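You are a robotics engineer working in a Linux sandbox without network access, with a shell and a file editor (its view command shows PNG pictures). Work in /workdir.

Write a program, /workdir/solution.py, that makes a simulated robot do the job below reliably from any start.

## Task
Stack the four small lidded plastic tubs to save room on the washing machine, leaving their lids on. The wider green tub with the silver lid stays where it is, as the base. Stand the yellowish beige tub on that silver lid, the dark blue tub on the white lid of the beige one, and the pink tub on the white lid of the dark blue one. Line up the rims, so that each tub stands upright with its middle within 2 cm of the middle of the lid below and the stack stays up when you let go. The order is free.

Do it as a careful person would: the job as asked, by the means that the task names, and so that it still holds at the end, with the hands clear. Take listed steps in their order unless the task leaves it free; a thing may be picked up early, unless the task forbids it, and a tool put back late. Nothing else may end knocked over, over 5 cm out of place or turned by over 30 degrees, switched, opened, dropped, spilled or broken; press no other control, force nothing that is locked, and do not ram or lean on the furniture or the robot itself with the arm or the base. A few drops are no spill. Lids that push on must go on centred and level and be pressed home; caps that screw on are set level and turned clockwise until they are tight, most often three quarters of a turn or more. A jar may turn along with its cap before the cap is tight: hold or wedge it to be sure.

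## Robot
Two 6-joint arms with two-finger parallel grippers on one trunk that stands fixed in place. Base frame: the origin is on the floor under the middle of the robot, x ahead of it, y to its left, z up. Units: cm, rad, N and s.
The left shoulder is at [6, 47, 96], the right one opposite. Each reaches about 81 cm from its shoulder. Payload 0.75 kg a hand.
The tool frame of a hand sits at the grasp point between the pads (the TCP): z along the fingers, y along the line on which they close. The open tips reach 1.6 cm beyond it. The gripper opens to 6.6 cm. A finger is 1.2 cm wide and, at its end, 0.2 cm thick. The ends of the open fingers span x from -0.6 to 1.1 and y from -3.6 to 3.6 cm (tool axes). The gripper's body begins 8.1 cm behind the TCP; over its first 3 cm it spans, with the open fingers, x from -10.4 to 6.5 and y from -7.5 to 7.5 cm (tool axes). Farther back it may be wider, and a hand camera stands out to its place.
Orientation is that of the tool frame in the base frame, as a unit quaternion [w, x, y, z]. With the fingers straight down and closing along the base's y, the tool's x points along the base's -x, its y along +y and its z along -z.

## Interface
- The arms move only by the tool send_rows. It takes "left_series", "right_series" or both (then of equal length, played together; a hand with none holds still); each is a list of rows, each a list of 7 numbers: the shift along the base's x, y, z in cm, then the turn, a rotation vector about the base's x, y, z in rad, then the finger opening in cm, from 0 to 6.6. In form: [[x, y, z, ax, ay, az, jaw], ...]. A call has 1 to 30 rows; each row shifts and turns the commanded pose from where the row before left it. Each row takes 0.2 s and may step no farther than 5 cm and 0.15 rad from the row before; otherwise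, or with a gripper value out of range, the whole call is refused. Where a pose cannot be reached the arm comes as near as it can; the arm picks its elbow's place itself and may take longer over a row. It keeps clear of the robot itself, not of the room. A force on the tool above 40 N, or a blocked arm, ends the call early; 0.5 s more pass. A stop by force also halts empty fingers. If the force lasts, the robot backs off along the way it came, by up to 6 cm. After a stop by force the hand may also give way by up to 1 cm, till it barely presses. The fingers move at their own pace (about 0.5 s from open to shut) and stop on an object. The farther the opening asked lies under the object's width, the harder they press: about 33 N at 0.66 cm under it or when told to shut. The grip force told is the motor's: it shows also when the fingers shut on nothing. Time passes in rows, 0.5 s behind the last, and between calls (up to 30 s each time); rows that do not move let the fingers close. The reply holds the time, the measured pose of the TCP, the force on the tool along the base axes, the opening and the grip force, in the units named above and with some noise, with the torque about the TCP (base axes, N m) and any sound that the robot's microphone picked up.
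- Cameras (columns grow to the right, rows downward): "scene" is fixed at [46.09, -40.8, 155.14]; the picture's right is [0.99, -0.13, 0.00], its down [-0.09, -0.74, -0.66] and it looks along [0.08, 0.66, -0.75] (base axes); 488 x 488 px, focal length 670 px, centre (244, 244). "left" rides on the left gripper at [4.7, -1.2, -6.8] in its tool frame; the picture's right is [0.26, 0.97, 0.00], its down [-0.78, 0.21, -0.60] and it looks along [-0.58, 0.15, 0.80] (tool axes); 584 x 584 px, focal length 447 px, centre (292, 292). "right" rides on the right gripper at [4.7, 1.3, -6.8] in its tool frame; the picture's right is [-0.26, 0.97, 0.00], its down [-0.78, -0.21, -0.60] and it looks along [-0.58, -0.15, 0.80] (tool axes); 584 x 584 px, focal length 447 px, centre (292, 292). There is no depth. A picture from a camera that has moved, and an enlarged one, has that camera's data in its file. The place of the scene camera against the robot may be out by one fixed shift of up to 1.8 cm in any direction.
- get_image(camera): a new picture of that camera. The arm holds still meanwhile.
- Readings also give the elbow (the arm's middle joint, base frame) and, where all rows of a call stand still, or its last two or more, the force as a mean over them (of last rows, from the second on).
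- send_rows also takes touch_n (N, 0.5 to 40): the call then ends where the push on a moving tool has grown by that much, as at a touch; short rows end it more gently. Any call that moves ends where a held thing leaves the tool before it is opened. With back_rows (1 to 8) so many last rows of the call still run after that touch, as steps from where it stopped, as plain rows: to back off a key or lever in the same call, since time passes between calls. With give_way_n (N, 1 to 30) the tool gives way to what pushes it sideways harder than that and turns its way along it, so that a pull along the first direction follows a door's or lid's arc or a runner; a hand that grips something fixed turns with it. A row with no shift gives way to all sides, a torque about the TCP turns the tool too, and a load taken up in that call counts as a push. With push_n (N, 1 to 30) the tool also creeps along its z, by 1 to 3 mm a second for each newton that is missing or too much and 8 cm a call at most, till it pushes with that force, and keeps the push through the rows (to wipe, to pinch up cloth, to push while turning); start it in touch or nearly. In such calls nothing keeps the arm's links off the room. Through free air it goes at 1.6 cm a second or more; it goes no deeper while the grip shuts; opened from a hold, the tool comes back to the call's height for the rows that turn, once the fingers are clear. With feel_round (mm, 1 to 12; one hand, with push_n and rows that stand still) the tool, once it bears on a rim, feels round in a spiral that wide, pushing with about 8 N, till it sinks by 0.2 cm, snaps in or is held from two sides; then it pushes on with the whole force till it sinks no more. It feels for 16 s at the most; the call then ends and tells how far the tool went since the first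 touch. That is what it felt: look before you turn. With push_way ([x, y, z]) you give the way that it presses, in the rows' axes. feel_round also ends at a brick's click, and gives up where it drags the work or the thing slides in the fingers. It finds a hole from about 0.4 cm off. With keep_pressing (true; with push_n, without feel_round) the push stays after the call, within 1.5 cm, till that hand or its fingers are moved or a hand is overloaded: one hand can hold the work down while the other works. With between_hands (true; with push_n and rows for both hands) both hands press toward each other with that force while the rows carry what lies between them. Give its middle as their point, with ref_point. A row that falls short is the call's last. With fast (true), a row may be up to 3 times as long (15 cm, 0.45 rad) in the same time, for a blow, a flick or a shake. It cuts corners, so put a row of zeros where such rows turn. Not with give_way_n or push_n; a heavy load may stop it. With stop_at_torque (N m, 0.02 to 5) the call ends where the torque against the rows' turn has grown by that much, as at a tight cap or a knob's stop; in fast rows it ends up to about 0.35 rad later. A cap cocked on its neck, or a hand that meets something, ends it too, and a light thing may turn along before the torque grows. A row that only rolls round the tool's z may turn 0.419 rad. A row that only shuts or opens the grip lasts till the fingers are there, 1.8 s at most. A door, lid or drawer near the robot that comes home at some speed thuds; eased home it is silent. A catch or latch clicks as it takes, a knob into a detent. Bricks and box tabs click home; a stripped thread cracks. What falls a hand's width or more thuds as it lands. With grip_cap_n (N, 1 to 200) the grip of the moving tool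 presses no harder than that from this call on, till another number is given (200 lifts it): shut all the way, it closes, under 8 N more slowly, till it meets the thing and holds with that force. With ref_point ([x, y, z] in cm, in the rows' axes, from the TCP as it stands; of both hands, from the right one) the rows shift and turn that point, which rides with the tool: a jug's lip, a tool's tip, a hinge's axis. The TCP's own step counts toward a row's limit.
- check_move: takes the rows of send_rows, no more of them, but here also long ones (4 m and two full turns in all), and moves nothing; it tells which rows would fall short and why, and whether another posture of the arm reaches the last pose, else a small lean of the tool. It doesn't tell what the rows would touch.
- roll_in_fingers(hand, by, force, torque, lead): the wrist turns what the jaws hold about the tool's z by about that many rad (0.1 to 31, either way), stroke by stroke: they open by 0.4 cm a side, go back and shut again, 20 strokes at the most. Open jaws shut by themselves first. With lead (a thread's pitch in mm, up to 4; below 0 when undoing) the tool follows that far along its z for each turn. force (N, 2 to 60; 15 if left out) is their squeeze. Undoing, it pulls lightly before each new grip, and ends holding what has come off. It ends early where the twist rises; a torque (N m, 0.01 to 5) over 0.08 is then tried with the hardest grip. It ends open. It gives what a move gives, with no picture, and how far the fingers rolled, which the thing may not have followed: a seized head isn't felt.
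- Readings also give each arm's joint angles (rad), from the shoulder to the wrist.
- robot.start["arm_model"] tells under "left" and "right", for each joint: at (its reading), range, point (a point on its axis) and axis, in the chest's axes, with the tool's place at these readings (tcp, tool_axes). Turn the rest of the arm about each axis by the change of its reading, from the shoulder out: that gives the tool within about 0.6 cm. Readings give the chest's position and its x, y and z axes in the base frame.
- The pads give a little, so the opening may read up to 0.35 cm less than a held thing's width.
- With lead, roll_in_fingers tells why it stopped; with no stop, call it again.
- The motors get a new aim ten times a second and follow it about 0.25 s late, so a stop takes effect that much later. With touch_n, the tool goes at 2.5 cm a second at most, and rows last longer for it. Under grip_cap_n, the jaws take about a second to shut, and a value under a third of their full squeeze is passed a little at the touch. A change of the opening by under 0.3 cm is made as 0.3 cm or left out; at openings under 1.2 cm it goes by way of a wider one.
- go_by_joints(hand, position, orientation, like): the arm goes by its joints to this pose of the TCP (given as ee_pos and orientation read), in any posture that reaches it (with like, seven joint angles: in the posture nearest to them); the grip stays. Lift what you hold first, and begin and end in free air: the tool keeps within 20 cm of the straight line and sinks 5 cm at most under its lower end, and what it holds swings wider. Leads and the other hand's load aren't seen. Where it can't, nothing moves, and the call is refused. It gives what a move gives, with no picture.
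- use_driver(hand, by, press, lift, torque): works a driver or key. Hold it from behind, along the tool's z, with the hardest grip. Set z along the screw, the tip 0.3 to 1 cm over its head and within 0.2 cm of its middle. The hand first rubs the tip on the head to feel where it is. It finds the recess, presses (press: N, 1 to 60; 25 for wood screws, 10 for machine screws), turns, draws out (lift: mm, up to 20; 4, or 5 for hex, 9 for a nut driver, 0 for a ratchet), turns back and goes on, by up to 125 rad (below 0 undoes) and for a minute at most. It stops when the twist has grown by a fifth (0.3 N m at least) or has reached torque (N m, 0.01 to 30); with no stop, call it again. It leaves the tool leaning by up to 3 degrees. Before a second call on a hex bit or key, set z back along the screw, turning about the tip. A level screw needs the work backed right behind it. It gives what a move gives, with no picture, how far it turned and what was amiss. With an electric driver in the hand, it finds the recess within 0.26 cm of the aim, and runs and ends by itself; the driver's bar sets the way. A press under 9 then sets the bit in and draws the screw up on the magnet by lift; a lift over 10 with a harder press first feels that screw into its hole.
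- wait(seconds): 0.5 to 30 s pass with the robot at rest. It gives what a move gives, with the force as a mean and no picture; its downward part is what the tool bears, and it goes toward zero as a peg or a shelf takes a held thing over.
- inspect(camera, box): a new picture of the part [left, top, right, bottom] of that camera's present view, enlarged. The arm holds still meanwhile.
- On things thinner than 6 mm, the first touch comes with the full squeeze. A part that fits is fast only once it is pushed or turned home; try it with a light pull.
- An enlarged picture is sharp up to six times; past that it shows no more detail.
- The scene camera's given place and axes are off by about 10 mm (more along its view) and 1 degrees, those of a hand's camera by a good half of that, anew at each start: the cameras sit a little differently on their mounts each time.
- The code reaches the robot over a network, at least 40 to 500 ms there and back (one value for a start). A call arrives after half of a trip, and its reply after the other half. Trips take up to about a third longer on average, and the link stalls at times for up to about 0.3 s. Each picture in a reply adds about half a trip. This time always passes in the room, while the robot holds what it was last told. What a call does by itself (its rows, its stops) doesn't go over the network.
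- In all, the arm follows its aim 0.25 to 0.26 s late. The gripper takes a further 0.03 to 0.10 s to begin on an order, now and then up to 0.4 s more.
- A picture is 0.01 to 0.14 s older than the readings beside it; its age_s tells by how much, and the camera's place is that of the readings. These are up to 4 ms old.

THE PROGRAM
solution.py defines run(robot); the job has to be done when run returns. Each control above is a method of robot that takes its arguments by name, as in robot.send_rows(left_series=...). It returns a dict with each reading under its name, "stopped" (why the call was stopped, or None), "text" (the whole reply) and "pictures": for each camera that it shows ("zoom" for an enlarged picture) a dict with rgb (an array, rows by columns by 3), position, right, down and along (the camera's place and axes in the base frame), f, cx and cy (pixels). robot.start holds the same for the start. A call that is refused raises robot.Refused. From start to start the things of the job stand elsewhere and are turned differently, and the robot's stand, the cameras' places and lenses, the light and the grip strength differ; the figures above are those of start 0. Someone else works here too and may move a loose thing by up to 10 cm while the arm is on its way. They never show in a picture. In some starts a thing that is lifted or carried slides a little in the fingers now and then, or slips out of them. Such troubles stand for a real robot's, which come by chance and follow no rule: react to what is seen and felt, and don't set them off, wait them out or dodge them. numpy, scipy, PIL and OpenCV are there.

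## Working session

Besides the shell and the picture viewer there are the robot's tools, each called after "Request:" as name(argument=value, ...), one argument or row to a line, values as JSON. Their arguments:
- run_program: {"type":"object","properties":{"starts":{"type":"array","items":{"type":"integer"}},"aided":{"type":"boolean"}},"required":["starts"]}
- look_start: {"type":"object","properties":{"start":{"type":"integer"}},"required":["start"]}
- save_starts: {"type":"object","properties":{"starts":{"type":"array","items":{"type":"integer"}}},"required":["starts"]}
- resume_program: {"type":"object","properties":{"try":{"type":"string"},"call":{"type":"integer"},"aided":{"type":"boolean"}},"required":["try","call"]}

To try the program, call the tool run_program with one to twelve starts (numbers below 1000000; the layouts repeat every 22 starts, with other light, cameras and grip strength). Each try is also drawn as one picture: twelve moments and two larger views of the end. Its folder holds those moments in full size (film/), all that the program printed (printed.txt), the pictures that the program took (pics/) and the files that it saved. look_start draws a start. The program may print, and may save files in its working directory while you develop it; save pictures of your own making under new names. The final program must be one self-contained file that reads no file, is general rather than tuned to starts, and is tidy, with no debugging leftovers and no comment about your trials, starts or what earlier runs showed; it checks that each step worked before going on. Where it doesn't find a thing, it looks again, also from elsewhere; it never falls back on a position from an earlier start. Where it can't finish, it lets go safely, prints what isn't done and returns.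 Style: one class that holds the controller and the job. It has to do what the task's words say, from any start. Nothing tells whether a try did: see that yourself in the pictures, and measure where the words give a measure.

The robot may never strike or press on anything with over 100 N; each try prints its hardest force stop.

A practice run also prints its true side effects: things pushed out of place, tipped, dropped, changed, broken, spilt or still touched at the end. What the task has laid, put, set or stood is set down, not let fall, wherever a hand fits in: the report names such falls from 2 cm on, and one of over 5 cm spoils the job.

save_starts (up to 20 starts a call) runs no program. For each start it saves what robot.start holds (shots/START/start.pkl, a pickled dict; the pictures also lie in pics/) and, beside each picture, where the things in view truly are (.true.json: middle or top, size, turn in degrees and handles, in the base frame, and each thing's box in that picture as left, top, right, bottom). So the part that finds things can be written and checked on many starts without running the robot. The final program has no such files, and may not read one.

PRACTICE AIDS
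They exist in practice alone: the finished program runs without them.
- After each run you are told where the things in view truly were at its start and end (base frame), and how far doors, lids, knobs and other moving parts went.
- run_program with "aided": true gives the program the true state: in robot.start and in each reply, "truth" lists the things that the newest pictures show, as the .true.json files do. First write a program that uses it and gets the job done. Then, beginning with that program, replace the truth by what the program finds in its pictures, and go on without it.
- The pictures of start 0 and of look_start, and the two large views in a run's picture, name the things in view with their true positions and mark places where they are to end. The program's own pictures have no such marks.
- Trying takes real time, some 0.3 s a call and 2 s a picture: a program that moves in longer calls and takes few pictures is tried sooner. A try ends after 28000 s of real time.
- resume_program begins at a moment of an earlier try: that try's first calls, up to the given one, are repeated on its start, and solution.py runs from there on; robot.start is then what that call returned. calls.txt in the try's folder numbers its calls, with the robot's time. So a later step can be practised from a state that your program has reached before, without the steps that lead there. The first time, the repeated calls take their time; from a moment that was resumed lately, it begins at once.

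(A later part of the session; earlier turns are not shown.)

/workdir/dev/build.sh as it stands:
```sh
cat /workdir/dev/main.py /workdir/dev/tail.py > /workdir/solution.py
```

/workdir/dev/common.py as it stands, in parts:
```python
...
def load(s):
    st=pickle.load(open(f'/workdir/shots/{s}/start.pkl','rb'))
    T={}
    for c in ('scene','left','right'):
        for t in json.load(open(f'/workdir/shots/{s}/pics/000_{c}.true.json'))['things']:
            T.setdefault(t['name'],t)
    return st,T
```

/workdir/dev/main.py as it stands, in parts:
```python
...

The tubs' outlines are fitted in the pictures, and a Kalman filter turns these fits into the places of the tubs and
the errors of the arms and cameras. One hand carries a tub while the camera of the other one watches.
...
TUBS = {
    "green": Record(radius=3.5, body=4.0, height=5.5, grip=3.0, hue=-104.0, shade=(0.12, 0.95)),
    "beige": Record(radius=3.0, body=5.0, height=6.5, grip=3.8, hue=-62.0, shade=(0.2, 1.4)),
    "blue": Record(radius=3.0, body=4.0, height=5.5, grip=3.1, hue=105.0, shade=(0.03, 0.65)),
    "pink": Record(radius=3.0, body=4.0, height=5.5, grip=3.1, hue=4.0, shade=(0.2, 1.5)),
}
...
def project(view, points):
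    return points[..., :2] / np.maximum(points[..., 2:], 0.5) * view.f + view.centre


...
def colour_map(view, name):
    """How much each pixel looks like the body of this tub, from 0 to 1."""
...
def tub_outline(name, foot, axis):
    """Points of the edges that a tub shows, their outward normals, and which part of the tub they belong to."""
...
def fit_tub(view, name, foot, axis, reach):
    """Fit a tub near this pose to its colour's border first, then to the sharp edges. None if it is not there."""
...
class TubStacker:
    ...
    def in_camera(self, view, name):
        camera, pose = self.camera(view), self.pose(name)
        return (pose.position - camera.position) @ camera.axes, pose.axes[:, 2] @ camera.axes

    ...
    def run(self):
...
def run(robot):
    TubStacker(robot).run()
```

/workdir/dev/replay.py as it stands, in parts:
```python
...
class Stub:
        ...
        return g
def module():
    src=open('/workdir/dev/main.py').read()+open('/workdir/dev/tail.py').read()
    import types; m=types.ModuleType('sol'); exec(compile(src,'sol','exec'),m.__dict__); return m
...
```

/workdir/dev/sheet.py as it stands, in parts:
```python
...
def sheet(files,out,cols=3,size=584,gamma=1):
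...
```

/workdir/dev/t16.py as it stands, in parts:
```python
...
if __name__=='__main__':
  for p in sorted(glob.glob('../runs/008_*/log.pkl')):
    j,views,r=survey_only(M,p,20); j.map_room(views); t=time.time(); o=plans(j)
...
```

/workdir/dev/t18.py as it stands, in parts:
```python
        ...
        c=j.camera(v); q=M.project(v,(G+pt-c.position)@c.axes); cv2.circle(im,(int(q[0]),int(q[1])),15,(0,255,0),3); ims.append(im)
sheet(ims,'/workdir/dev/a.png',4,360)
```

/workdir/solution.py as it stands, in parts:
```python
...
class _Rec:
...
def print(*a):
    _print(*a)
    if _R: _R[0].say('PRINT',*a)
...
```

```bash
cd /workdir/runs/010_start14 && cut -c1-260 trace.txt | sed -n 18,110p
```

```text
[18] look right beige[50.0, -10.5, 84.8] e[-0.1, -0.5, -0.2]; green[52.0, 2.7, 84.8] e[-0.1, -0.3, -0.2] | gr(0.94 0.95 0.44 d0.43 a2.2) be(0.86 0.99 1.00 d0.11 a0.7)
[19] move right t 42.1 [31.6, -19.3, 108.9] err(rad,lat,z) [0.03, 0.07, -0.11] lean [0.3, 0.4] q [0.86, -0.2, 1.73, 0.0, 1.19, 0.12] F [7.6, 11.4, 6.8] w 6.6
[20] look right beige[49.8, -10.4, 84.8] e[-0.3, -0.4, -0.2]; blue[49.9, 15.7, 84.8] e[-0.2, -0.3, -0.2]; green[51.9, 2.7, 84.8] e[-0.2, -0.3, -0.2]; pink[39.8, -2.3, 84.8] e[-0.3, -0.4, -0.2] | gr(0.89 0.98 1.00 d0.57 a0.6) be(0.85 0.97 1.00 d0.28 a0.4) bl(0.
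[20] PLAN beige green : beige -> pink right tilt 29.0 risk 1.05 goal [39.8, -2.3, 90.3] cpu 6.2
[21] move right t 53.1 [46.0, -13.6, 95.4] err(rad,lat,z) [-0.08, 0.08, -0.16] lean [0.1, -0.0] q [0.7, 0.28, 1.63, 0.0, 0.7, 0.06] F [-10.8, -8.8, 0.7] w 6.6
[22] look left beige[49.8, -10.4, 84.8] e[-0.3, -0.4, -0.2]; blue[49.8, 15.8, 84.8] e[-0.3, -0.2, -0.2]; green[51.8, 2.7, 84.8] e[-0.3, -0.3, -0.2]; pink[39.7, -2.4, 84.8] e[-0.4, -0.4, -0.2] | gr(0.93 0.98 1.00 d0.07 a0.7) be(0.91 0.98 0.93 d0.48 a0.4) bl(0.9
[23] look right beige[49.7, -10.5, 84.9] e[-0.4, -0.5, -0.1]; green[51.7, 2.6, 84.9] e[-0.4, -0.4, -0.1] | gr(0.94 0.96 0.52 d0.14 a0.9) be(0.87 0.98 1.00 d0.12 a0.4)
[24] move right t 55.8 [45.6, -13.4, 92.4] err(rad,lat,z) [-0.07, -0.19, -0.02] lean [0.0, 0.1] q [0.7, 0.32, 1.68, 0.0, 0.61, 0.05] F [2.9, 2.5, 7.3] w 6.6
[25] look right beige[49.6, -10.5, 84.9] e[-0.5, -0.5, -0.1] | be(0.90 0.91 1.00 d0.07 a0.3)
[26] move right t 58.4 [47.2, -12.2, 90.9] err(rad,lat,z) [0.02, 0.08, -0.09] lean [-0.1, 0.3] q [0.7, 0.4, 1.6, -0.01, 0.61, 0.06] F [-11.2, -11.5, 0.5] w 6.6
[27] look right beige[49.6, -10.5, 84.9] e[-0.5, -0.5, -0.1] | be(0.89 0.82 1.00 d0.05 a0.3)
[28] move right t 61.3 [49.6, -10.5, 88.7] err(rad,lat,z) [-0.04, 0.2, -0.07] lean [-0.1, 0.0] q [0.7, 0.52, 1.49, -0.01, 0.6, 0.08] F [-14.7, -10.8, -0.4] w 6.6
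[29] look right beige[49.6, -10.5, 84.9] e[-0.5, -0.5, -0.1]; green[51.7, 2.6, 84.9] e[-0.4, -0.4, -0.1] | gr(0.49 0.66 0.36 d0.22 a1.5) be(0.93 0.72 0.86 d0.02 a0.3)
[30] jaw right 0.0 5.92 18.5 F [-13.5, -10.3, 0.5]
[31] look right beige[49.6, -10.4, 84.9] e[-0.4, -0.5, -0.1] | be(0.93 0.85 0.85 d0.16 a0.4)
[31]     hold [-0.08, -0.03, -0.08] tilt 28.8 side -0.3 lean [0.1, -0.3] w 5.92
[32] move right t 64.9 [49.6, -10.4, 86.9] err(rad,lat,z) [0.11, -0.04, 0.66] lean [-0.7, -0.6] q [0.7, 0.48, 1.46, 0.0, 0.65, 0.06] F [-0.7, -1.1, -11.0] w 5.92
[33] look right beige[49.7, -10.3, 87.6] e[-0.4, -0.6, -0.0] tilt1 | be(0.91 0.92 0.85 d0.01 a0.1)
[33]     hold [-0.08, -0.03, -0.08] tilt 28.8 side -0.2 lean [-0.8, -0.5] w 5.92
[34] move right t 68.9 [39.5, -2.7, 93.4] err(rad,lat,z) [0.08, -0.01, 0.27] lean [-0.1, 0.0] q [0.92, 0.38, 1.4, 0.0, 0.83, 0.06] F [12.1, 16.8, -0.8] w 5.92
[35] look right beige[39.5, -2.6, 93.6] e[-0.4, -0.5, 0.1] | be(0.92 0.82 0.83 d0.14 a0.2)
[35]     hold [0.02, -0.0, -0.02] tilt 28.9 side -0.2 lean [0.0, 0.1] w 5.92
[36] look left blue[49.7, 15.7, 84.9] e[-0.4, -0.3, -0.1]; green[51.7, 2.6, 84.9] e[-0.4, -0.4, -0.1]; pink[39.6, -2.4, 84.9] e[-0.5, -0.4, -0.1] | gr(0.93 0.98 1.00 d0.16 a0.8) bl(0.90 0.93 1.00 d0.04 a0.8) pi(0.95 0.98 0.57 d3.21 a4.7)
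[37] joint right t 71.6 [39.6, -2.3, 95.3] err [-0.04, 0.13, 0.12] q [0.93, 0.41, 1.43, 0.0, 0.77, 0.05] F [2.6, 2.3, 5.6] w 5.92
[38] look right beige[39.6, -2.4, 91.6] e[-0.4, -0.6, -0.0] | be(0.93 0.85 0.85 d0.10 a0.1)
[38]     hold [-0.04, -0.05, -0.06] tilt 28.9 side -0.3 lean [-0.0, 0.0] w 5.92
[39] look left blue[49.7, 15.6, 84.9] e[-0.4, -0.3, -0.1]; green[51.7, 2.6, 84.9] e[-0.4, -0.4, -0.1]; pink[39.6, -2.4, 84.9] e[-0.5, -0.5, -0.1] | gr(0.93 1.00 1.00 d0.17 a0.6) bl(0.90 0.95 1.00 d0.06 a0.9) pi(0.95 0.98 0.57 d2.29 a4.3)
[40] joint right t 74.1 [39.6, -2.1, 94.2] err [0.08, 0.07, 0.38] q [0.93, 0.43, 1.44, 0.0, 0.74, 0.05] F [4.5, 2.7, 7.4] w 5.92
[41] look right beige[39.7, -2.1, 90.5] e[-0.4, -0.5, -0.0] | be(0.92 0.85 0.83 d0.04 a0.2)
[41]     hold [-0.03, -0.06, -0.04] tilt 28.9 side -0.2 lean [-0.4, -0.1] w 5.92
[42] look left blue[49.7, 15.6, 84.9] e[-0.4, -0.4, -0.1]; green[51.7, 2.6, 84.9] e[-0.4, -0.4, -0.1]; pink[39.6, -2.5, 84.9] e[-0.5, -0.6, -0.1] | gr(0.93 0.99 1.00 d0.12 a0.3) bl(0.90 0.95 1.00 d0.03 a0.7) pi(0.95 0.98 0.60 d2.43 a4.6)
[43] jaw right 6.6 6.6 0.1 F [1.4, 1.9, 6.0]
[44] joint right t 79.0 [36.3, -7.0, 99.1] err [0.13, 0.02, 0.11] q [0.93, 0.3, 1.42, 0.0, 1.08, 0.05] F [-0.2, -1.5, -8.6] w 6.6
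[45] move right t 82.5 [31.4, -19.5, 108.9] err(rad,lat,z) [0.1, -0.01, -0.2] lean [0.3, 0.4] q [0.84, -0.19, 1.74, 0.0, 1.18, 0.1] F [8.3, 11.2, 4.8] w 6.6
[46] look left blue[49.7, 15.6, 84.9] e[-0.4, -0.4, -0.1]; green[51.7, 2.6, 84.9] e[-0.4, -0.4, -0.1]; pink[39.6, -2.5, 84.9] e[-0.5, -0.6, -0.1] | gr(0.93 1.00 1.00 d0.04 a0.9) bl(0.91 0.97 1.00 d0.11 a0.6) pi(0.95 0.98 0.61 d2.50 a4.3)
[47] look right beige[39.7, -2.1, 90.4] e[-0.4, -0.5, -0.1]; green[51.7, 2.6, 84.9] e[-0.4, -0.4, -0.1]; pink[39.6, -2.5, 84.9] e[-0.5, -0.6, -0.1] | gr(0.95 0.92 0.72 d0.19 a1.3) be(0.94 0.84 0.73 d0.32 a0.8) pi(0.91 0.95 1.00 d0.24 a0.4)
[47] PLAN beige green : beige -> green left tilt 41.0 risk 1.0 goal [51.7, 2.6, 90.4] cpu 0.1
[48] move left t 88.0 [36.8, 2.0, 101.0] err(rad,lat,z) [0.11, 0.09, 0.35] lean [-0.3, 0.4] q [0.97, 0.22, 1.61, -0.0, 0.57, 0.0] F [-8.6, 13.0, -2.8] w 6.6
[49] look right beige[39.6, -2.2, 90.4] e[-0.5, -0.5, -0.1]; green[51.7, 2.6, 84.9] e[-0.4, -0.4, -0.1]; pink[39.6, -2.5, 84.9] e[-0.5, -0.6, -0.1] | gr(0.96 0.99 0.73 d0.12 a0.7) be(0.95 0.79 0.72 d0.42 a0.7) pi(0.91 0.97 1.00 d0.20 a0.4)
[50] look left beige[39.7, -2.1, 90.5] e[-0.4, -0.5, -0.0]; green[51.7, 2.6, 84.9] e[-0.4, -0.5, -0.1] | gr(0.95 0.97 0.42 d0.33 a0.9) be(0.89 0.86 0.65 d0.28 a0.6)
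[51] move left t 90.6 [37.0, 2.1, 98.0] err(rad,lat,z) [-0.01, -0.11, 0.15] lean [-0.1, -0.0] q [0.97, 0.25, 1.68, -0.01, 0.48, 0.01] F [0.1, -3.0, 6.5] w 6.6
[52] look left beige[39.8, -2.0, 90.5] e[-0.3, -0.4, -0.0]; green[51.8, 2.6, 84.9] e[-0.3, -0.5, -0.1] | gr(0.97 1.00 0.53 d0.04 a0.3) be(0.95 0.88 1.00 d0.11 a0.4)
[53] move left t 93.2 [38.1, 0.4, 96.5] err(rad,lat,z) [0.03, 0.04, 0.03] lean [0.3, 0.4] q [0.96, 0.33, 1.62, 0.0, 0.47, 0.01] F [-9.0, 13.3, -1.1] w 6.6
[54] look left beige[39.7, -2.0, 90.5] e[-0.4, -0.4, -0.0]; green[51.8, 2.6, 84.9] e[-0.3, -0.4, -0.1] | gr(0.96 1.00 0.44 d0.11 a0.7) be(0.91 0.93 1.00 d0.03 a0.5)
[55] move left t 96.3 [39.7, -2.0, 94.3] err(rad,lat,z) [-0.06, -0.0, -0.13] lean [-0.2, -0.2] q [0.97, 0.45, 1.51, -0.01, 0.46, 0.01] F [-9.5, 14.4, 0.8] w 6.6
[56] look left beige[39.7, -2.0, 90.5] e[-0.4, -0.4, -0.0] | be(0.95 0.90 0.79 d0.07 a0.7)
[57] jaw left 0.0 5.9 18.3 F [-9.5, 15.5, -0.7]
[58] look left beige[39.7, -2.1, 90.5] e[-0.4, -0.4, 0.0] | be(0.91 0.85 0.76 d0.12 a0.6)
[58]     hold [0.03, 0.02, -0.12] tilt 40.5 side 0.8 lean [0.3, 0.6] w 5.9
[59] move left t 99.9 [39.7, -2.1, 92.5] err(rad,lat,z) [0.05, -0.1, 0.47] lean [-0.4, 0.3] q [0.97, 0.43, 1.46, 0.0, 0.53, -0.02] F [1.5, 0.1, -12.3] w 5.9
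[60] look left beige[39.7, -2.2, 92.9] e[-0.4, -0.4, 0.1] tilt1 | be(0.88 0.83 0.81 d0.11 a0.5)
[60]     hold [0.07, 0.07, -0.06] tilt 40.4 side 0.5 lean [-0.8, 0.2] w 5.9
[61] move left t 103.3 [51.6, 2.7, 93.4] err(rad,lat,z) [-0.02, 0.04, 0.23] lean [-0.1, 0.2] q [0.77, 0.56, 1.2, 0.0, 0.66, -0.01] F [-16.8, 14.6, -5.1] w 5.9
[62] look left beige[51.5, 2.7, 93.6] e[-0.4, -0.3, 0.1] | be(0.85 0.90 0.76 d0.09 a0.5)
[62]     hold [0.12, 0.0, -0.08] tilt 40.0 side 0.3 lean [-0.5, 0.4] w 5.9
[63] look right beige[51.5, 2.7, 93.5] e[-0.4, -0.4, 0.0]; blue[49.7, 15.7, 85.0] e[-0.4, -0.3, -0.0]; green[51.7, 2.6, 84.9] e[-0.4, -0.4, -0.1]; pink[39.6, -2.4, 85.0] e[-0.5, -0.5, -0.0] | gr(0.89 0.91 1.00 d0.41 a0.9) be(0.91 0.97 0.62 d0.13 a1.4) bl(0.93 
[63]     hold [0.11, -0.0, -0.04] tilt 40.3 side 0.2 lean [-0.4, -0.0] w 5.9
[64] joint left t 105.8 [51.8, 2.5, 95.3] err [-0.03, 0.07, 0.03] q [0.77, 0.59, 1.23, 0.0, 0.61, -0.01] F [2.5, -3.0, 4.1] w 5.9
[65] look left beige[51.7, 2.7, 91.4] e[-0.4, -0.3, 0.0] tilt1 | be(0.89 0.90 0.74 d0.07 a0.3)
[65]     hold [0.16, 0.02, -0.08] tilt 40.0 side 0.3 lean [-0.2, 0.4] w 5.9
[66] look right beige[51.7, 2.6, 91.4] e[-0.5, -0.4, -0.0] tilt1; blue[49.7, 15.7, 85.0] e[-0.4, -0.3, -0.0]; green[51.7, 2.6, 84.9] e[-0.4, -0.4, -0.1]; pink[39.6, -2.4, 85.0] e[-0.5, -0.5, -0.0] | gr(0.89 0.95 1.00 d0.39 a1.0) be(0.89 0.98 0.60 d0.34 a0.5) b
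[66]     hold [0.16, 0.01, -0.06] tilt 40.1 side 0.3 lean [-0.1, 0.2] w 5.9
[67] joint left t 108.2 [52.0, 2.5, 94.2] err [0.04, 0.14, 0.23] q [0.76, 0.6, 1.24, 0.01, 0.58, -0.02] F [2.1, -3.7, 6.5] w 5.9
[68] look left beige[51.9, 2.6, 90.4] e[-0.4, -0.3, -0.1] | be(0.88 0.90 0.76 d0.12 a0.4)
[68]     hold [0.08, 0.02, -0.11] tilt 39.9 side 0.3 lean [-0.4, 0.6] w 5.9
[69] look right beige[50.3, 1.3, 91.3] e[-1.9, -1.5, 0.8]; blue[49.7, 15.7, 85.0] e[-0.4, -0.3, -0.0]; green[51.7, 2.6, 84.9] e[-0.4, -0.4, -0.1]; pink[39.6, -2.4, 85.0] e[-0.5, -0.5, -0.0] | gr(0.89 0.92 1.00 d0.87 a0.3) REJ:be(0.84 0.78 0.73 d2.82 a2.5) be*(
[69]     hold [-0.36, -1.91, -0.87] tilt 40.2 side 2.5 lean [1.4, 1.9] w 5.9
[70] move left t 110.5 [51.6, 2.7, 93.4] err(rad,lat,z) [-0.01, 0.05, 0.07] lean [-0.4, -0.5] q [0.74, 0.58, 1.19, 0.0, 0.65, -0.09] F [-0.5, -0.9, -11.1] w 5.9
[71] look left  | REJ:be(0.61 0.65 0.59 d1.75 a3.5)
[72] look right beige[52.4, 3.3, 93.4] e[-1.3, -1.3, 0.6] tilt3; blue[49.7, 15.7, 84.9] e[-0.4, -0.3, -0.1]; green[51.7, 2.6, 84.9] e[-0.4, -0.4, -0.1]; pink[39.6, -2.4, 85.0] e[-0.5, -0.4, -0.0] | gr(0.90 0.96 1.00 d0.49 a1.0) be(0.96 0.95 0.68 d2.15 a2.7) bl
[72]     hold [-0.37, -1.13, -0.62] tilt 41.2 side 1.2 lean [-0.7, -2.0] w 5.9
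[73] look right beige[52.6, 3.5, 93.3] e[-1.1, -1.1, 0.4] tilt3; blue[49.7, 15.7, 84.9] e[-0.4, -0.3, -0.1]; green[51.8, 2.6, 84.9] e[-0.3, -0.4, -0.1]; pink[39.6, -2.4, 85.0] e[-0.5, -0.4, -0.0] | gr(0.90 0.90 1.00 d0.56 a0.7) be(0.96 0.96 0.74 d1.23 a1.2) bl
[73]     hold [-0.31, -0.83, -0.53] tilt 41.3 side 0.8 lean [-0.9, -2.4] w 5.9
[74] move left t 113.1 [51.6, 2.7, 93.4] err(rad,lat,z) [-0.0, 0.16, -0.12] lean [0.4, -0.4] q [0.75, 0.57, 1.22, 0.0, 0.63, -0.02] F [19.6, -17.4, -1.3] w 5.9
[75] look left beige[52.3, 3.4, 92.8] e[-0.5, -0.5, 0.0] tilt1 | be(0.90 0.92 0.74 d1.01 a1.7)
[75]     hold [0.03, 0.04, -0.21] tilt 40.1 side 0.4 lean [-0.8, 0.2] w 5.9
[76] look right beige[52.3, 3.4, 92.8] e[-0.5, -0.5, 0.0] tilt1; blue[49.7, 15.7, 84.9] e[-0.4, -0.3, -0.1]; green[51.7, 2.7, 84.8] e[-0.4, -0.3, -0.2]; pink[39.6, -2.3, 84.9] e[-0.5, -0.4, -0.1] | gr(0.90 0.91 1.00 d0.38 a1.0) be(0.93 0.91 0.59 d0.14 a1.2) bl
[76]     hold [0.02, 0.04, -0.2] tilt 40.3 side 0.3 lean [-0.7, -0.1] w 5.9
[77] move left t 115.2 [51.6, 2.8, 93.3] err(rad,lat,z) [0.2, 0.02, 0.45] lean [-0.6, 0.6] q [0.77, 0.56, 1.2, -0.0, 0.64, 0.0] F [4.8, -3.9, -8.6] w 5.9
[78] look left beige[51.8, 2.7, 93.7] e[-0.5, -0.5, 0.0] | be(0.90 0.95 0.74 d0.10 a0.5)
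[78]     hold [0.08, 0.06, -0.14] tilt 39.9 side 0.3 lean [-0.9, 0.9] w 5.9
[79] look right beige[51.8, 2.7, 93.7] e[-0.5, -0.5, -0.0]; blue[49.7, 15.7, 84.9] e[-0.4, -0.3, -0.1]; green[51.8, 2.7, 84.8] e[-0.3, -0.3, -0.2]; pink[39.7, -2.3, 84.9] e[-0.5, -0.4, -0.1] | gr(0.89 0.93 1.00 d0.43 a0.9) be(0.90 0.97 0.72 d0.05 a1.1) bl(0.93
[79]     hold [0.08, 0.05, -0.12] tilt 40.1 side 0.2 lean [-0.8, 0.6] w 5.9
[80] joint left t 117.8 [51.8, 2.5, 94.8] err [-0.19, -0.0, -0.34] q [0.77, 0.59, 1.24, -0.0, 0.59, 0.0] F [2.7, -2.2, 4.1] w 5.9
[81] look left beige[51.8, 2.6, 91.0] e[-0.6, -0.4, -0.0] | be(0.90 0.93 0.72 d0.04 a0.3)
[81]     hold [0.09, 0.03, -0.11] tilt 39.9 side 0.2 lean [-0.4, 0.3] w 5.9
[82] look right beige[51.8, 2.6, 91.0] e[-0.6, -0.5, -0.0]; blue[49.7, 15.7, 84.9] e[-0.4, -0.3, -0.1]; green[51.8, 2.7, 84.8] e[-0.3, -0.3, -0.2]; pink[39.6, -2.3, 84.9] e[-0.5, -0.4, -0.1] | gr(0.89 0.98 1.00 d0.45 a0.3) be(0.85 0.99 0.74 d0.17 a0.6) bl(0.92
[82]     hold [0.09, 0.03, -0.1] tilt 40.0 side 0.3 lean [-0.3, 0.3] w 5.9
[83] joint left t 120.2 [51.9, 2.4, 94.2] err [0.07, 0.0, 0.67] q [0.77, 0.6, 1.25, -0.0, 0.56, 0.0] F [3.1, -2.5, 9.8] w 5.9
[84] look left beige[51.9, 2.5, 90.4] e[-0.5, -0.4, -0.1] | be(0.89 0.88 0.75 d0.06 a0.2)
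[84]     hold [0.08, 0.01, -0.14] tilt 40.1 side 0.2 lean [-0.7, 0.6] w 5.9
[85] look right blue[49.7, 15.7, 84.9] e[-0.4, -0.3, -0.1]; green[51.8, 2.7, 84.9] e[-0.4, -0.2, -0.1]; pink[39.6, -2.3, 85.0] e[-0.5, -0.4, -0.0] | gr(0.90 0.95 1.00 d0.48 a0.3) REJ:be(0.83 0.75 0.76 d2.40 a2.8) bl(0.93 0.98 0.43 d4.44 a4.4) pi(0.90 0.99 1.00
[86] jaw left 6.6 6.6 0.0 F [-3.6, 2.8, -2.1]
```

```bash
cd /workdir/runs/010_start14 && sed -e 's/\[[-0-9., ]*\] e\[/ e[/g' trace.txt | cut -c1-230 | sed -n 111,160p
```

```text
[87] joint left t 126.1 [48.0, 5.9, 98.8] err [0.06, -0.12, -0.13] q [0.77, 0.48, 1.22, -0.0, 0.92, 0.0] F [3.3, -3.4, -7.2] w 6.6
[88] move left t 131.0 [30.2, 23.5, 108.9] err(rad,lat,z) [0.02, -0.02, -0.6] lean [0.5, -0.6] q [0.76, -0.32, 1.88, -0.0, 1.18, -0.02] F [8.7, -10.5, 5.1] w 6.6
[89] look left beige e[-0.4, -0.3, -0.1]; blue e[-0.4, -0.4, -0.1]; green e[-0.4, -0.3, -0.1] | gr(0.93 0.99 1.00 d0.35 a0.9) be(0.89 0.91 1.00 d0.43 a1.0) bl(0.90 0.96 1.00 d0.06 a0.8)
[90] look right blue e[-0.4, -0.4, -0.1]; green e[-0.4, -0.3, -0.1]; pink e[-0.5, -0.5, -0.0] | gr(0.91 0.95 1.00 d0.26 a1.3) bl(0.93 0.98 0.43 d0.22 a1.6) pi(0.90 0.99 1.00 d0.10 a0.1)
[90] PLAN blue beige : blue -> beige left tilt 53.0 risk 1.5 goal [51.9, 2.7, 96.9] cpu 0.1
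[91] move left t 137.1 [45.6, 18.6, 94.8] err(rad,lat,z) [0.15, -0.06, 0.26] lean [-0.1, -0.0] q [0.62, 0.1, 2.13, 0.09, -0.03, -0.07] F [-11.3, 6.2, 2.2] w 6.6
[92] look right blue e[-0.4, -0.4, -0.1]; green e[-0.4, -0.3, -0.1]; pink e[-0.5, -0.5, -0.0] | gr(0.90 0.98 1.00 d0.44 a0.5) bl(0.92 0.97 0.42 d0.29 a1.6) pi(0.90 0.98 1.00 d0.08 a0.1)
[93] look left blue e[-0.4, -0.4, -0.2]; green e[-0.4, -0.3, -0.2] | gr(0.97 0.99 0.83 d0.63 a2.2) bl(0.88 0.95 0.43 d0.15 a0.4)
[94] move left t 140.3 [45.7, 18.5, 91.7] err(rad,lat,z) [0.06, -0.1, 0.09] lean [-0.6, -0.6] q [0.62, 0.17, 2.16, -0.02, -0.14, 0.02] F [0.7, -0.8, 6.4] w 6.6
[95] look left blue e[-0.3, -0.4, -0.2]; green e[-0.4, -0.3, -0.3] | gr(0.99 0.94 0.53 d0.46 a0.6) bl(0.98 0.84 0.70 d0.05 a0.3)
[96] move left t 143.3 [47.3, 17.4, 90.2] err(rad,lat,z) [0.18, 0.13, 0.09] lean [0.4, 1.3] q [0.62, 0.26, 2.09, -0.03, -0.17, 0.07] F [-12.5, 7.6, 2.2] w 6.6
[97] look left blue e[-0.3, -0.5, -0.2] | REJ:bl(1.00 0.79 0.60 d0.44 a2.8) REJ:bl*(1.00 0.79 0.60 d0.26 a2.7) bl*(0.66 0.98 0.62 d0.03 a0.5)
[98] move left t 144.7 [47.4, 17.2, 90.1] err(rad,lat,z) [0.01, 0.09, -0.04] lean [0.3, 0.1] q [0.62, 0.26, 2.09, -0.02, -0.16, 0.04] F [-12.4, 8.1, 1.9] w 6.6
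[99] look left blue e[-0.3, -0.5, -0.2] | bl(1.00 0.98 0.77 d0.04 a0.4)
[100] move left t 147.9 [49.8, 15.5, 87.9] err(rad,lat,z) [-0.04, -0.06, -0.2] lean [0.3, -0.5] q [0.62, 0.39, 1.98, 0.04, -0.17, -0.02] F [-10.7, 7.0, 3.8] w 6.6
[101] look left blue e[-0.2, -0.6, -0.2] | bl(0.99 0.88 0.70 d0.14 a2.5)
[102] jaw left 0.0 5.85 17.5 F [-6.8, 6.0, 3.6]
[103] look left blue e[-0.1, -0.5, -0.2] | bl(0.96 0.80 0.66 d0.19 a1.9)
[103]     hold [-0.01, 0.02, 0.11] tilt 51.5 side 1.0 lean [-1.0, 1.6] w 5.85
[104] move left t 151.9 [50.0, 15.2, 86.8] err(rad,lat,z) [0.07, -0.15, 0.33] lean [-0.1, 0.8] q [0.63, 0.34, 1.95, 0.0, -0.08, 0.01] F [-1.0, 0.7, -12.5] w 5.85
[105] look left blue e[-0.4, -0.4, -0.1] tilt1; green e[-0.4, -0.3, -0.3] | gr(0.94 0.79 0.39 d0.16 a1.0) bl(0.95 0.78 0.75 d0.29 a3.6)
[105]     hold [-0.06, 0.06, -0.13] tilt 50.1 side -1.4 lean [-2.6, -0.3] w 5.85
[106] move left t 158.1 [51.7, 2.8, 99.8] err(rad,lat,z) [-0.1, -0.1, 0.01] lean [0.1, 0.3] q [0.77, 0.44, 1.3, 0.0, 0.51, 0.05] F [-15.0, 14.3, -5.5] w 5.85
[107] look left blue e[-0.5, -0.4, -0.2] tilt3 | bl(0.96 0.86 0.70 d0.26 a2.2)
[107]     hold [-0.12, 0.03, -0.31] tilt 48.8 side -1.7 lean [-1.1, 0.9] w 5.85
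[108] look right blue e[-0.2, -0.2, -0.2] tilt3; green e[-0.4, -0.3, -0.3]; pink e[-0.4, -0.5, -0.2] | gr(0.90 0.95 1.00 d0.37 a1.1) REJ:be(0.84 0.79 1.00 d0.65 a10.8) REJ:be*(0.84 0.79 1.00 d0.83 a10.8) REJ:be*(0.84 0.79 1.00 d0.
[108]     hold [-0.03, 0.3, -0.31] tilt 53.8 side -0.4 lean [3.5, -1.6] w 5.85
[109] look left blue e[-0.2, -0.4, -0.0] tilt3 | bl(0.94 0.87 0.82 d0.57 a2.5)
[109]     hold [-0.12, 0.07, 0.01] tilt 54.1 side 0.9 lean [4.6, -0.9] w 5.85
[109] PRINT Setback: the beige tub is not where it was.
[110] look left blue e[-0.4, -0.3, 0.0] tilt3 | bl(0.93 0.89 0.77 d0.14 a3.5)
[110]     hold [-0.15, 0.04, -0.08] tilt 51.9 side 0.5 lean [2.8, 0.2] w 5.85
[111] move left t 161.2 [51.3, 3.0, 102.1] err(rad,lat,z) [-0.08, 0.02, 0.01] lean [0.2, -0.2] q [0.77, 0.42, 1.28, -0.0, 0.52, 0.01] F [5.3, -3.6, -6.8] w 5.85
[112] look left blue e[-0.4, -0.4, 0.0] tilt1 | bl(0.95 0.81 0.71 d0.07 a1.7)
[112]     hold [-0.12, 0.0, -0.11] tilt 50.9 side -0.2 lean [-0.9, 0.1] w 5.85
[113] move left t 163.8 [51.7, 2.8, 100.0] err(rad,lat,z) [0.11, 0.04, 0.28] lean [-0.1, 0.3] q [0.77, 0.45, 1.29, 0.0, 0.48, 0.02] F [1.9, -4.0, 5.4] w 5.85
[114] look left blue e[-0.5, -0.3, 0.0] tilt2 | bl(0.94 0.88 0.72 d0.16 a0.5)
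[114]     hold [0.0, -0.02, -0.05] tilt 50.6 side -0.5 lean [-0.6, 0.3] w 5.85
[115] look right blue e[-0.4, -0.3, 0.1] tilt2; green e[-0.4, -0.4, -0.1]; pink e[-0.4, -0.5, 0.0] | gr(0.90 0.95 1.00 d0.36 a1.1) REJ:be(0.83 0.81 1.00 d0.68 a10.7) REJ:be*(0.83 0.81 1.00 d0.77 a10.8) REJ:be*(0.83 0.82 1.00 d0.77
[115]     hold [0.01, -0.02, -0.01] tilt 51.8 side -0.5 lean [0.4, -0.7] w 5.85
[116] look left blue e[-0.4, -0.3, 0.1] tilt2 | bl(0.95 0.86 0.77 d0.05 a1.1)
[116]     hold [0.03, -0.01, -0.0] tilt 51.5 side -0.5 lean [0.2, -0.4] w 5.85
[116] PRINT Setback: the beige tub is not where it was.
[117] look left blue e[-0.5, -0.3, 0.0] tilt2 | bl(0.95 0.86 0.74 d0.06 a0.9)
[117]     hold [0.09, -0.02, -0.0] tilt 50.9 side -0.6 lean [-0.3, -0.1] w 5.85
[118] move left t 167.2 [51.8, 2.8, 102.0] err(rad,lat,z) [0.04, 0.08, -0.08] lean [-0.3, 0.0] q [0.77, 0.44, 1.24, -0.01, 0.54, 0.03] F [0.5, 0.5, -10.3] w 5.85
[119] look left blue e[-0.5, -0.3, -0.0] tilt2 | bl(0.95 0.88 0.74 d0.23 a1.5)
[119]     hold [-0.03, 0.03, -0.13] tilt 50.3 side -1.2 lean [-1.2, 0.0] w 5.85
[120] move left t 170.0 [51.7, 2.8, 100.0] err(rad,lat,z) [-0.04, -0.14, -0.09] lean [0.2, 0.0] q [0.77, 0.45, 1.28, -0.01, 0.5, 0.05] F [3.1, -2.2, 5.6] w 5.85
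[121] look left blue e[-0.4, -0.2, 0.0] tilt3 | bl(0.96 0.89 0.71 d0.07 a0.6)
```

```bash
cd /workdir/dev && cat sheet.py; ls
```

```text
import sys
from PIL import Image, ImageDraw
import numpy as np
def sheet(files,out,cols=3,size=584,gamma=1):
    rows=(len(files)+cols-1)//cols
    im=Image.new('RGB',(size*cols,size*rows))
    for i,f in enumerate(files):
        p=Image.open(f).convert('RGB') if isinstance(f,str) else Image.fromarray(f)
        if gamma!=1: p=Image.fromarray((255*(np.array(p)/255.)**gamma).astype('uint8'))
        p=p.resize((size,size),Image.LANCZOS)
        ImageDraw.Draw(p).text((5,5),f.split('/')[-1] if isinstance(f,str) else str(i),fill=(255,0,0))
        im.paste(p,(size*(i%cols),size*(i//cols)))
    im.save(out)
if __name__=='__main__':
    sheet(sys.argv[4:],sys.argv[1],int(sys.argv[2]),int(sys.argv[3]))
a.png
a0.png
a6.png
build.sh
common.py
draw.py
e.py
ed.py
exp1.py
exp2.py
explib.py
fing.py
grip.png
kin.py
main.py
main_v1.py
obs.pkl
obs2.pkl
replay.py
sheet.py
sheet0.png
sheet1.png
sheetL.png
t1.py
t10.py
t11.py
t12.py
t13.py
t14.py
t15.py
t16.py
t17.py
t18.py
t19.py
t2.py
t3.py
t4.py
t5.py
t6.py
t7.py
t8.py
t9.py
tail.py
vis.py
```

```bash
cd /workdir/dev && cat draw.py; cp main.py main_v2.py; cat > show.py <<'E'
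"""show.py run call:name ... : replay a run, and draw expected (green) and fitted (red) outlines"""
from replay import *
from sheet import sheet
import cv2
M=module(sys.argv[1]+'/solution.py') if os.path.exists(sys.argv[1]+'/solution.py') else module()
want=[(int(a.split(':')[0]),a.split(':')[1]) for a in sys.argv[2:]]
L=pickle.load(open(sys.argv[1]+'/log.pkl','rb')); st=Stub(L,max(c for c,_ in want)+1); r=M._Rec(st); ims=[]
class J(M._Dbg):
    def track(s,view,name):
        for c,n in want:
            if c==st.i and n==name[:2]:
                foot,axis=s.in_camera(view,name); fit=M.fit_tub(view,name,foot,axis,1.0)
                K=3; rgb=L[c][2]['pictures'][view.arm.side]['rgb']
                mid=M.project(view,foot+axis*3); half=int(min(max(5.5*view.f/foot[2],40),292)); x0,y0=(int(np.clip(v-half,0,584-2*half)) for v in mid)
                K=480/(2*half); crop=lambda a: cv2.resize(a[y0:y0+2*half,x0:x0+2*half],(480,480),interpolation=cv2.INTER_CUBIC)
                im=crop(rgb); ims.append(im.copy())
                cm=np.dstack([M.colour_map(view,name)*255]*2+[np.maximum(M.colour_map(view,name)*255,(1-view.free)*120)]).astype(np.uint8); cm=crop(cm)
                for t in (im,cm):
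                    for pose,col in (((foot,axis),(0,255,0)),((fit.middle-fit.axis*M.TUBS[name].height/2,fit.axis) if fit else None,(255,0,0))):
                        if pose is not None:
                            for p in M.project(view,M.tub_outline(name,*pose)[0]): cv2.circle(t,tuple(int(v) for v in (p+.5-(x0,y0))*K),1,col,-1)
                    cv2.putText(t,'%d %s'%(c,name),(30,20),0,.6,(255,255,0),2); ims.append(t)
        return super().track(view,name)
try: J(r).run()
except End as e: print('end',e)
sheet(ims,'/workdir/dev/a.png',3 if len(ims)<=9 else 6,480 if len(ims)<=9 else 320)
E
sed -i 's/^def module():/def module(path=None):/; s#^    src=open(./workdir/dev/main.py.).read()#    src=open(path).read() if path else open("/workdir/dev/main.py").read()#' replay.py; grep -n -A3 'def module' replay.py; ls ../runs/010_start14 | head -20
```

```text
import numpy as np, cv2
def draw(view_rgb, dbg, k=1):
    im=cv2.resize(np.ascontiguousarray(view_rgb).astype(np.uint8),None,fx=k,fy=k,interpolation=cv2.INTER_LINEAR)
    for d in dbg:
        for p,g,s in zip(d.pixels,d.good,d.seen):
            cv2.circle(im,(int(round((p[0]+.5)*k-.5)),int(round((p[1]+.5)*k-.5))),1,(0,255,0) if g else (255,0,0) if s else (0,0,255),-1)
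    return im
16:def module(path=None):
17-    src=open(path).read() if path else open("/workdir/dev/main.py").read()+open('/workdir/dev/tail.py').read()
18-    import types; m=types.ModuleType('sol'); exec(compile(src,'sol','exec'),m.__dict__); return m
19-def survey_only(M,path,upto=None):
calls.txt
film
film.png
log.pkl
pics
printed.txt
solution.py
trace.txt
```

```bash
cd /workdir/dev && python show.py ../runs/010_start14 69:be 90:be 108:be 97:bl 105:bl 36:pi
```

```text
end 
```

View /workdir/dev/a.png

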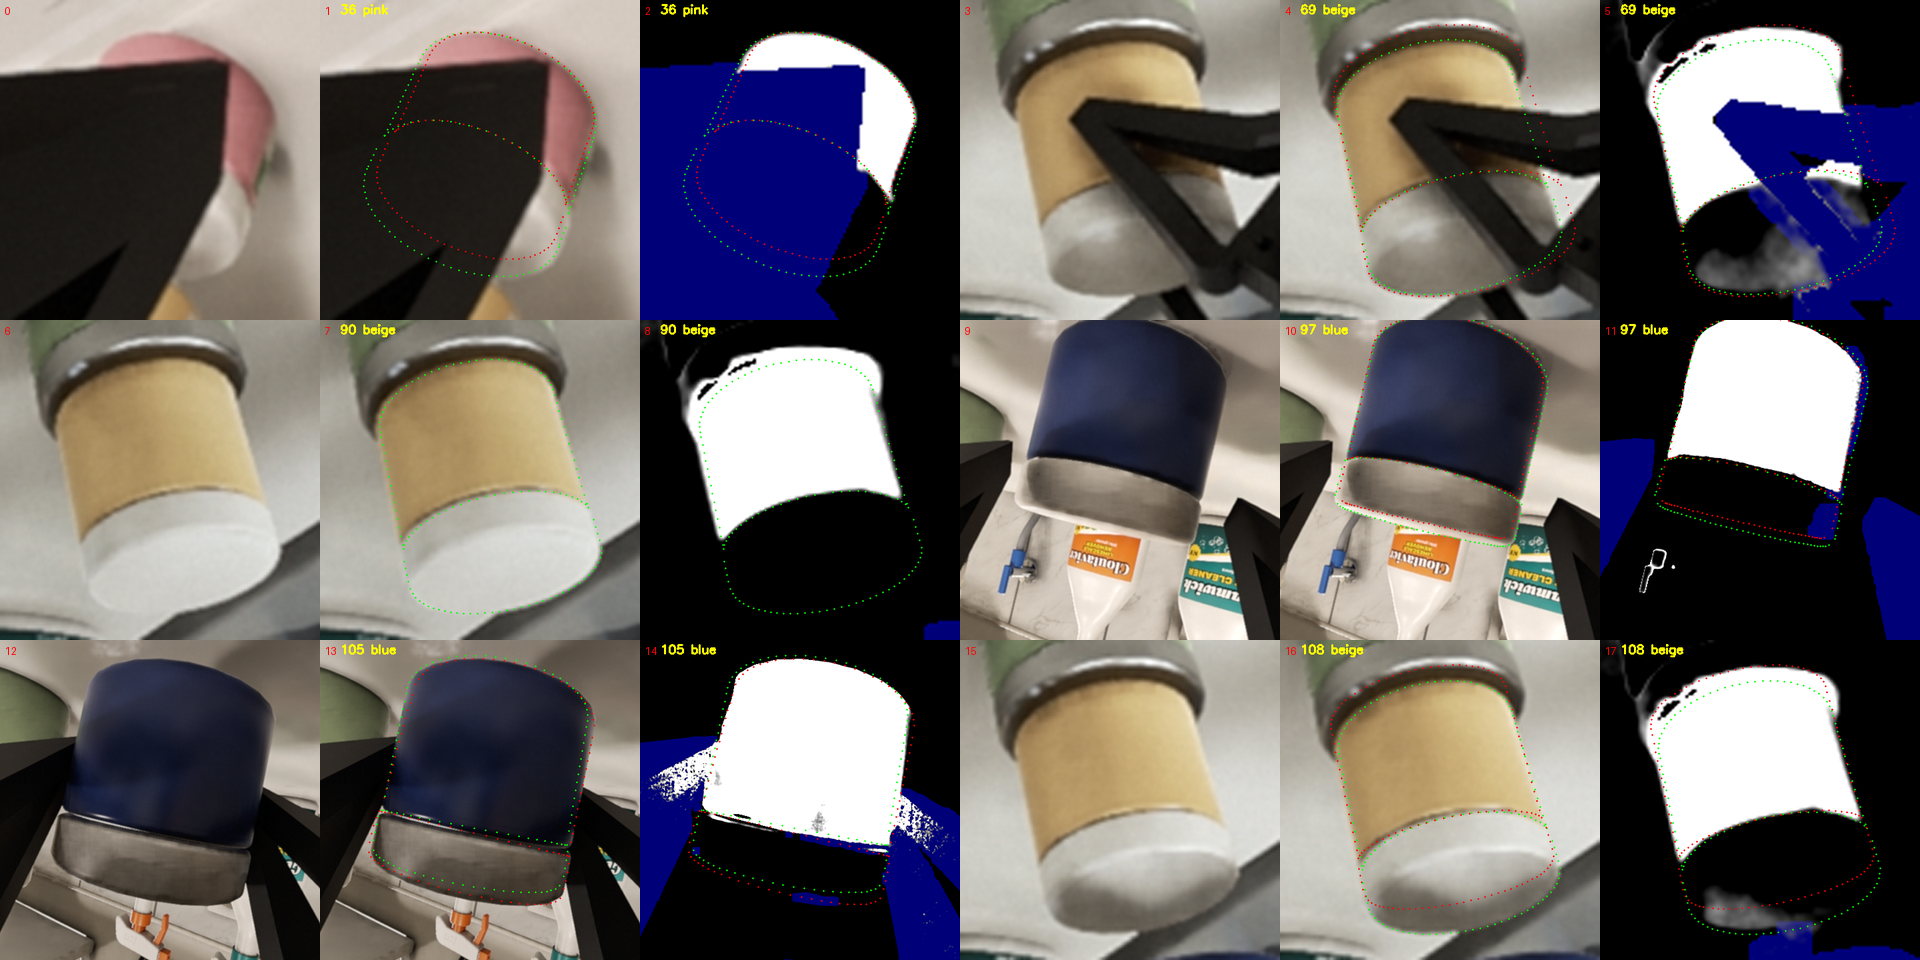

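```bash
cd /workdir/runs/010_start0 && sed -e 's/\[[-0-9., ]*\] e\[/ e[/g' trace.txt | cut -c1-210 | grep -n -E 'PLAN|PRINT|STOP|jaw' | cut -c1-150 | head -40
```

```text
21:[20] PLAN beige green : beige -> pink right tilt 38.0 risk 2.49 goal [52.3, -0.8, 90.3] cpu 0.9
33:[32] jaw right 0.0 5.89 19.4 F [2.8, 1.1, 7.1]
51:[46] jaw right 6.6 6.61 0.0 F [-5.3, -4.7, 2.5]
56:[50] PLAN beige green : beige -> green left tilt 59.0 risk 1.33 goal [64.2, 4.3, 90.2] cpu 0.0
70:[64] jaw left 0.0 5.85 20.3 F [-11.0, 11.7, 3.5]
90:[77] jaw left 6.6 6.61 0.0 F [-5.9, 3.8, 4.9]
96:[82] PLAN blue beige : blue -> beige left tilt 59.0 risk 1.92 goal [64.3, 4.6, 96.7] cpu 0.0
107:[93] jaw left 0.0 5.81 19.5 F [-9.5, 5.5, 3.3]
113:[97] PRINT Setback: the blue tub is not where it was.
116:[99] PRINT Setback: the blue tub is not where it was.
119:[101] PRINT Setback: the blue tub is not where it was.
150:[123] jaw left 6.6 6.61 0.1 F [-0.5, 1.5, 4.7]
155:[127] PLAN blue beige : blue -> beige left tilt 59.0 risk 1.92 goal [64.3, 4.6, 96.6] cpu 0.0
165:[137] jaw left 0.0 5.85 19.5 F [-15.5, 8.4, 3.6]
171:[141] STOP stopped in row 6 (left hand): the held thing left the tool; the commanded pose is now the measured one | ['t: 187.6']
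173:[141] PRINT Setback: the left arm was stopped in row 6 (left hand): the held thing left the tool; the commanded pose is now the measured one.
174:[142] jaw left 6.6 6.57 0.2 F [-1.6, 0.2, -1.8]
178:[145] PLAN blue beige : blue -> beige left tilt 59.0 risk 1.91 goal [64.3, 4.6, 96.5] cpu 0.0
190:[157] jaw left 0.0 5.85 19.8 F [-14.6, 7.2, 3.3]
203:[165] PRINT Setback: the beige tub is not where it was.
217:[173] PRINT Setback: the beige tub is not where it was.
228:[180] PRINT Setback: the beige tub is not where it was.
233:[185] STOP stopped in row 10 (left hand): the force on the tool passed its limit at 40 N (the readings are from after the stop); the commanded pos
235:[185] PRINT Setback: the left arm was stopped in row 10 (left hand): the force on the tool passed its limit at 40 N (the readings are from after t
241:[189] STOP stopped in row 24 (left hand): the force on the tool passed its limit at 40 N (the readings are from after the stop); the commanded pos
243:[189] PRINT Setback: the left arm was stopped in row 24 (left hand): the force on the tool passed its limit at 40 N (the readings are from after t
274:[209] jaw left 6.6 6.61 0.0 F [-0.2, -0.7, 4.1]
279:[213] PLAN blue beige : blue -> beige left tilt 59.0 risk 1.92 goal [64.3, 4.6, 96.6] cpu 0.0
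291:[225] jaw left 0.0 5.78 19.7 F [-14.0, 7.6, 2.9]
304:[233] PRINT Setback: the beige tub is not where it was.
316:[240] PRINT Setback: the beige tub is not where it was.
329:[247] PRINT Setback: the beige tub is not where it was.
355:[264] jaw left 6.6 6.61 0.1 F [3.2, -2.1, 4.9]
361:[269] PLAN blue beige : blue -> beige left tilt 59.0 risk 1.93 goal [64.3, 4.6, 96.7] cpu 0.0
371:[279] jaw left 0.0 5.85 19.3 F [-7.0, 4.2, 4.5]
384:[287] PRINT Setback: the beige tub is not where it was.
397:[294] PRINT Setback: the beige tub is not where it was.
410:[301] PRINT Setback: the beige tub is not where it was.
436:[318] jaw left 6.6 6.61 0.0 F [-1.2, 0.6, 5.4]
442:[323] PLAN blue beige : blue -> beige left tilt 59.0 risk 1.93 goal [64.3, 4.6, 96.6] cpu 0.0
```

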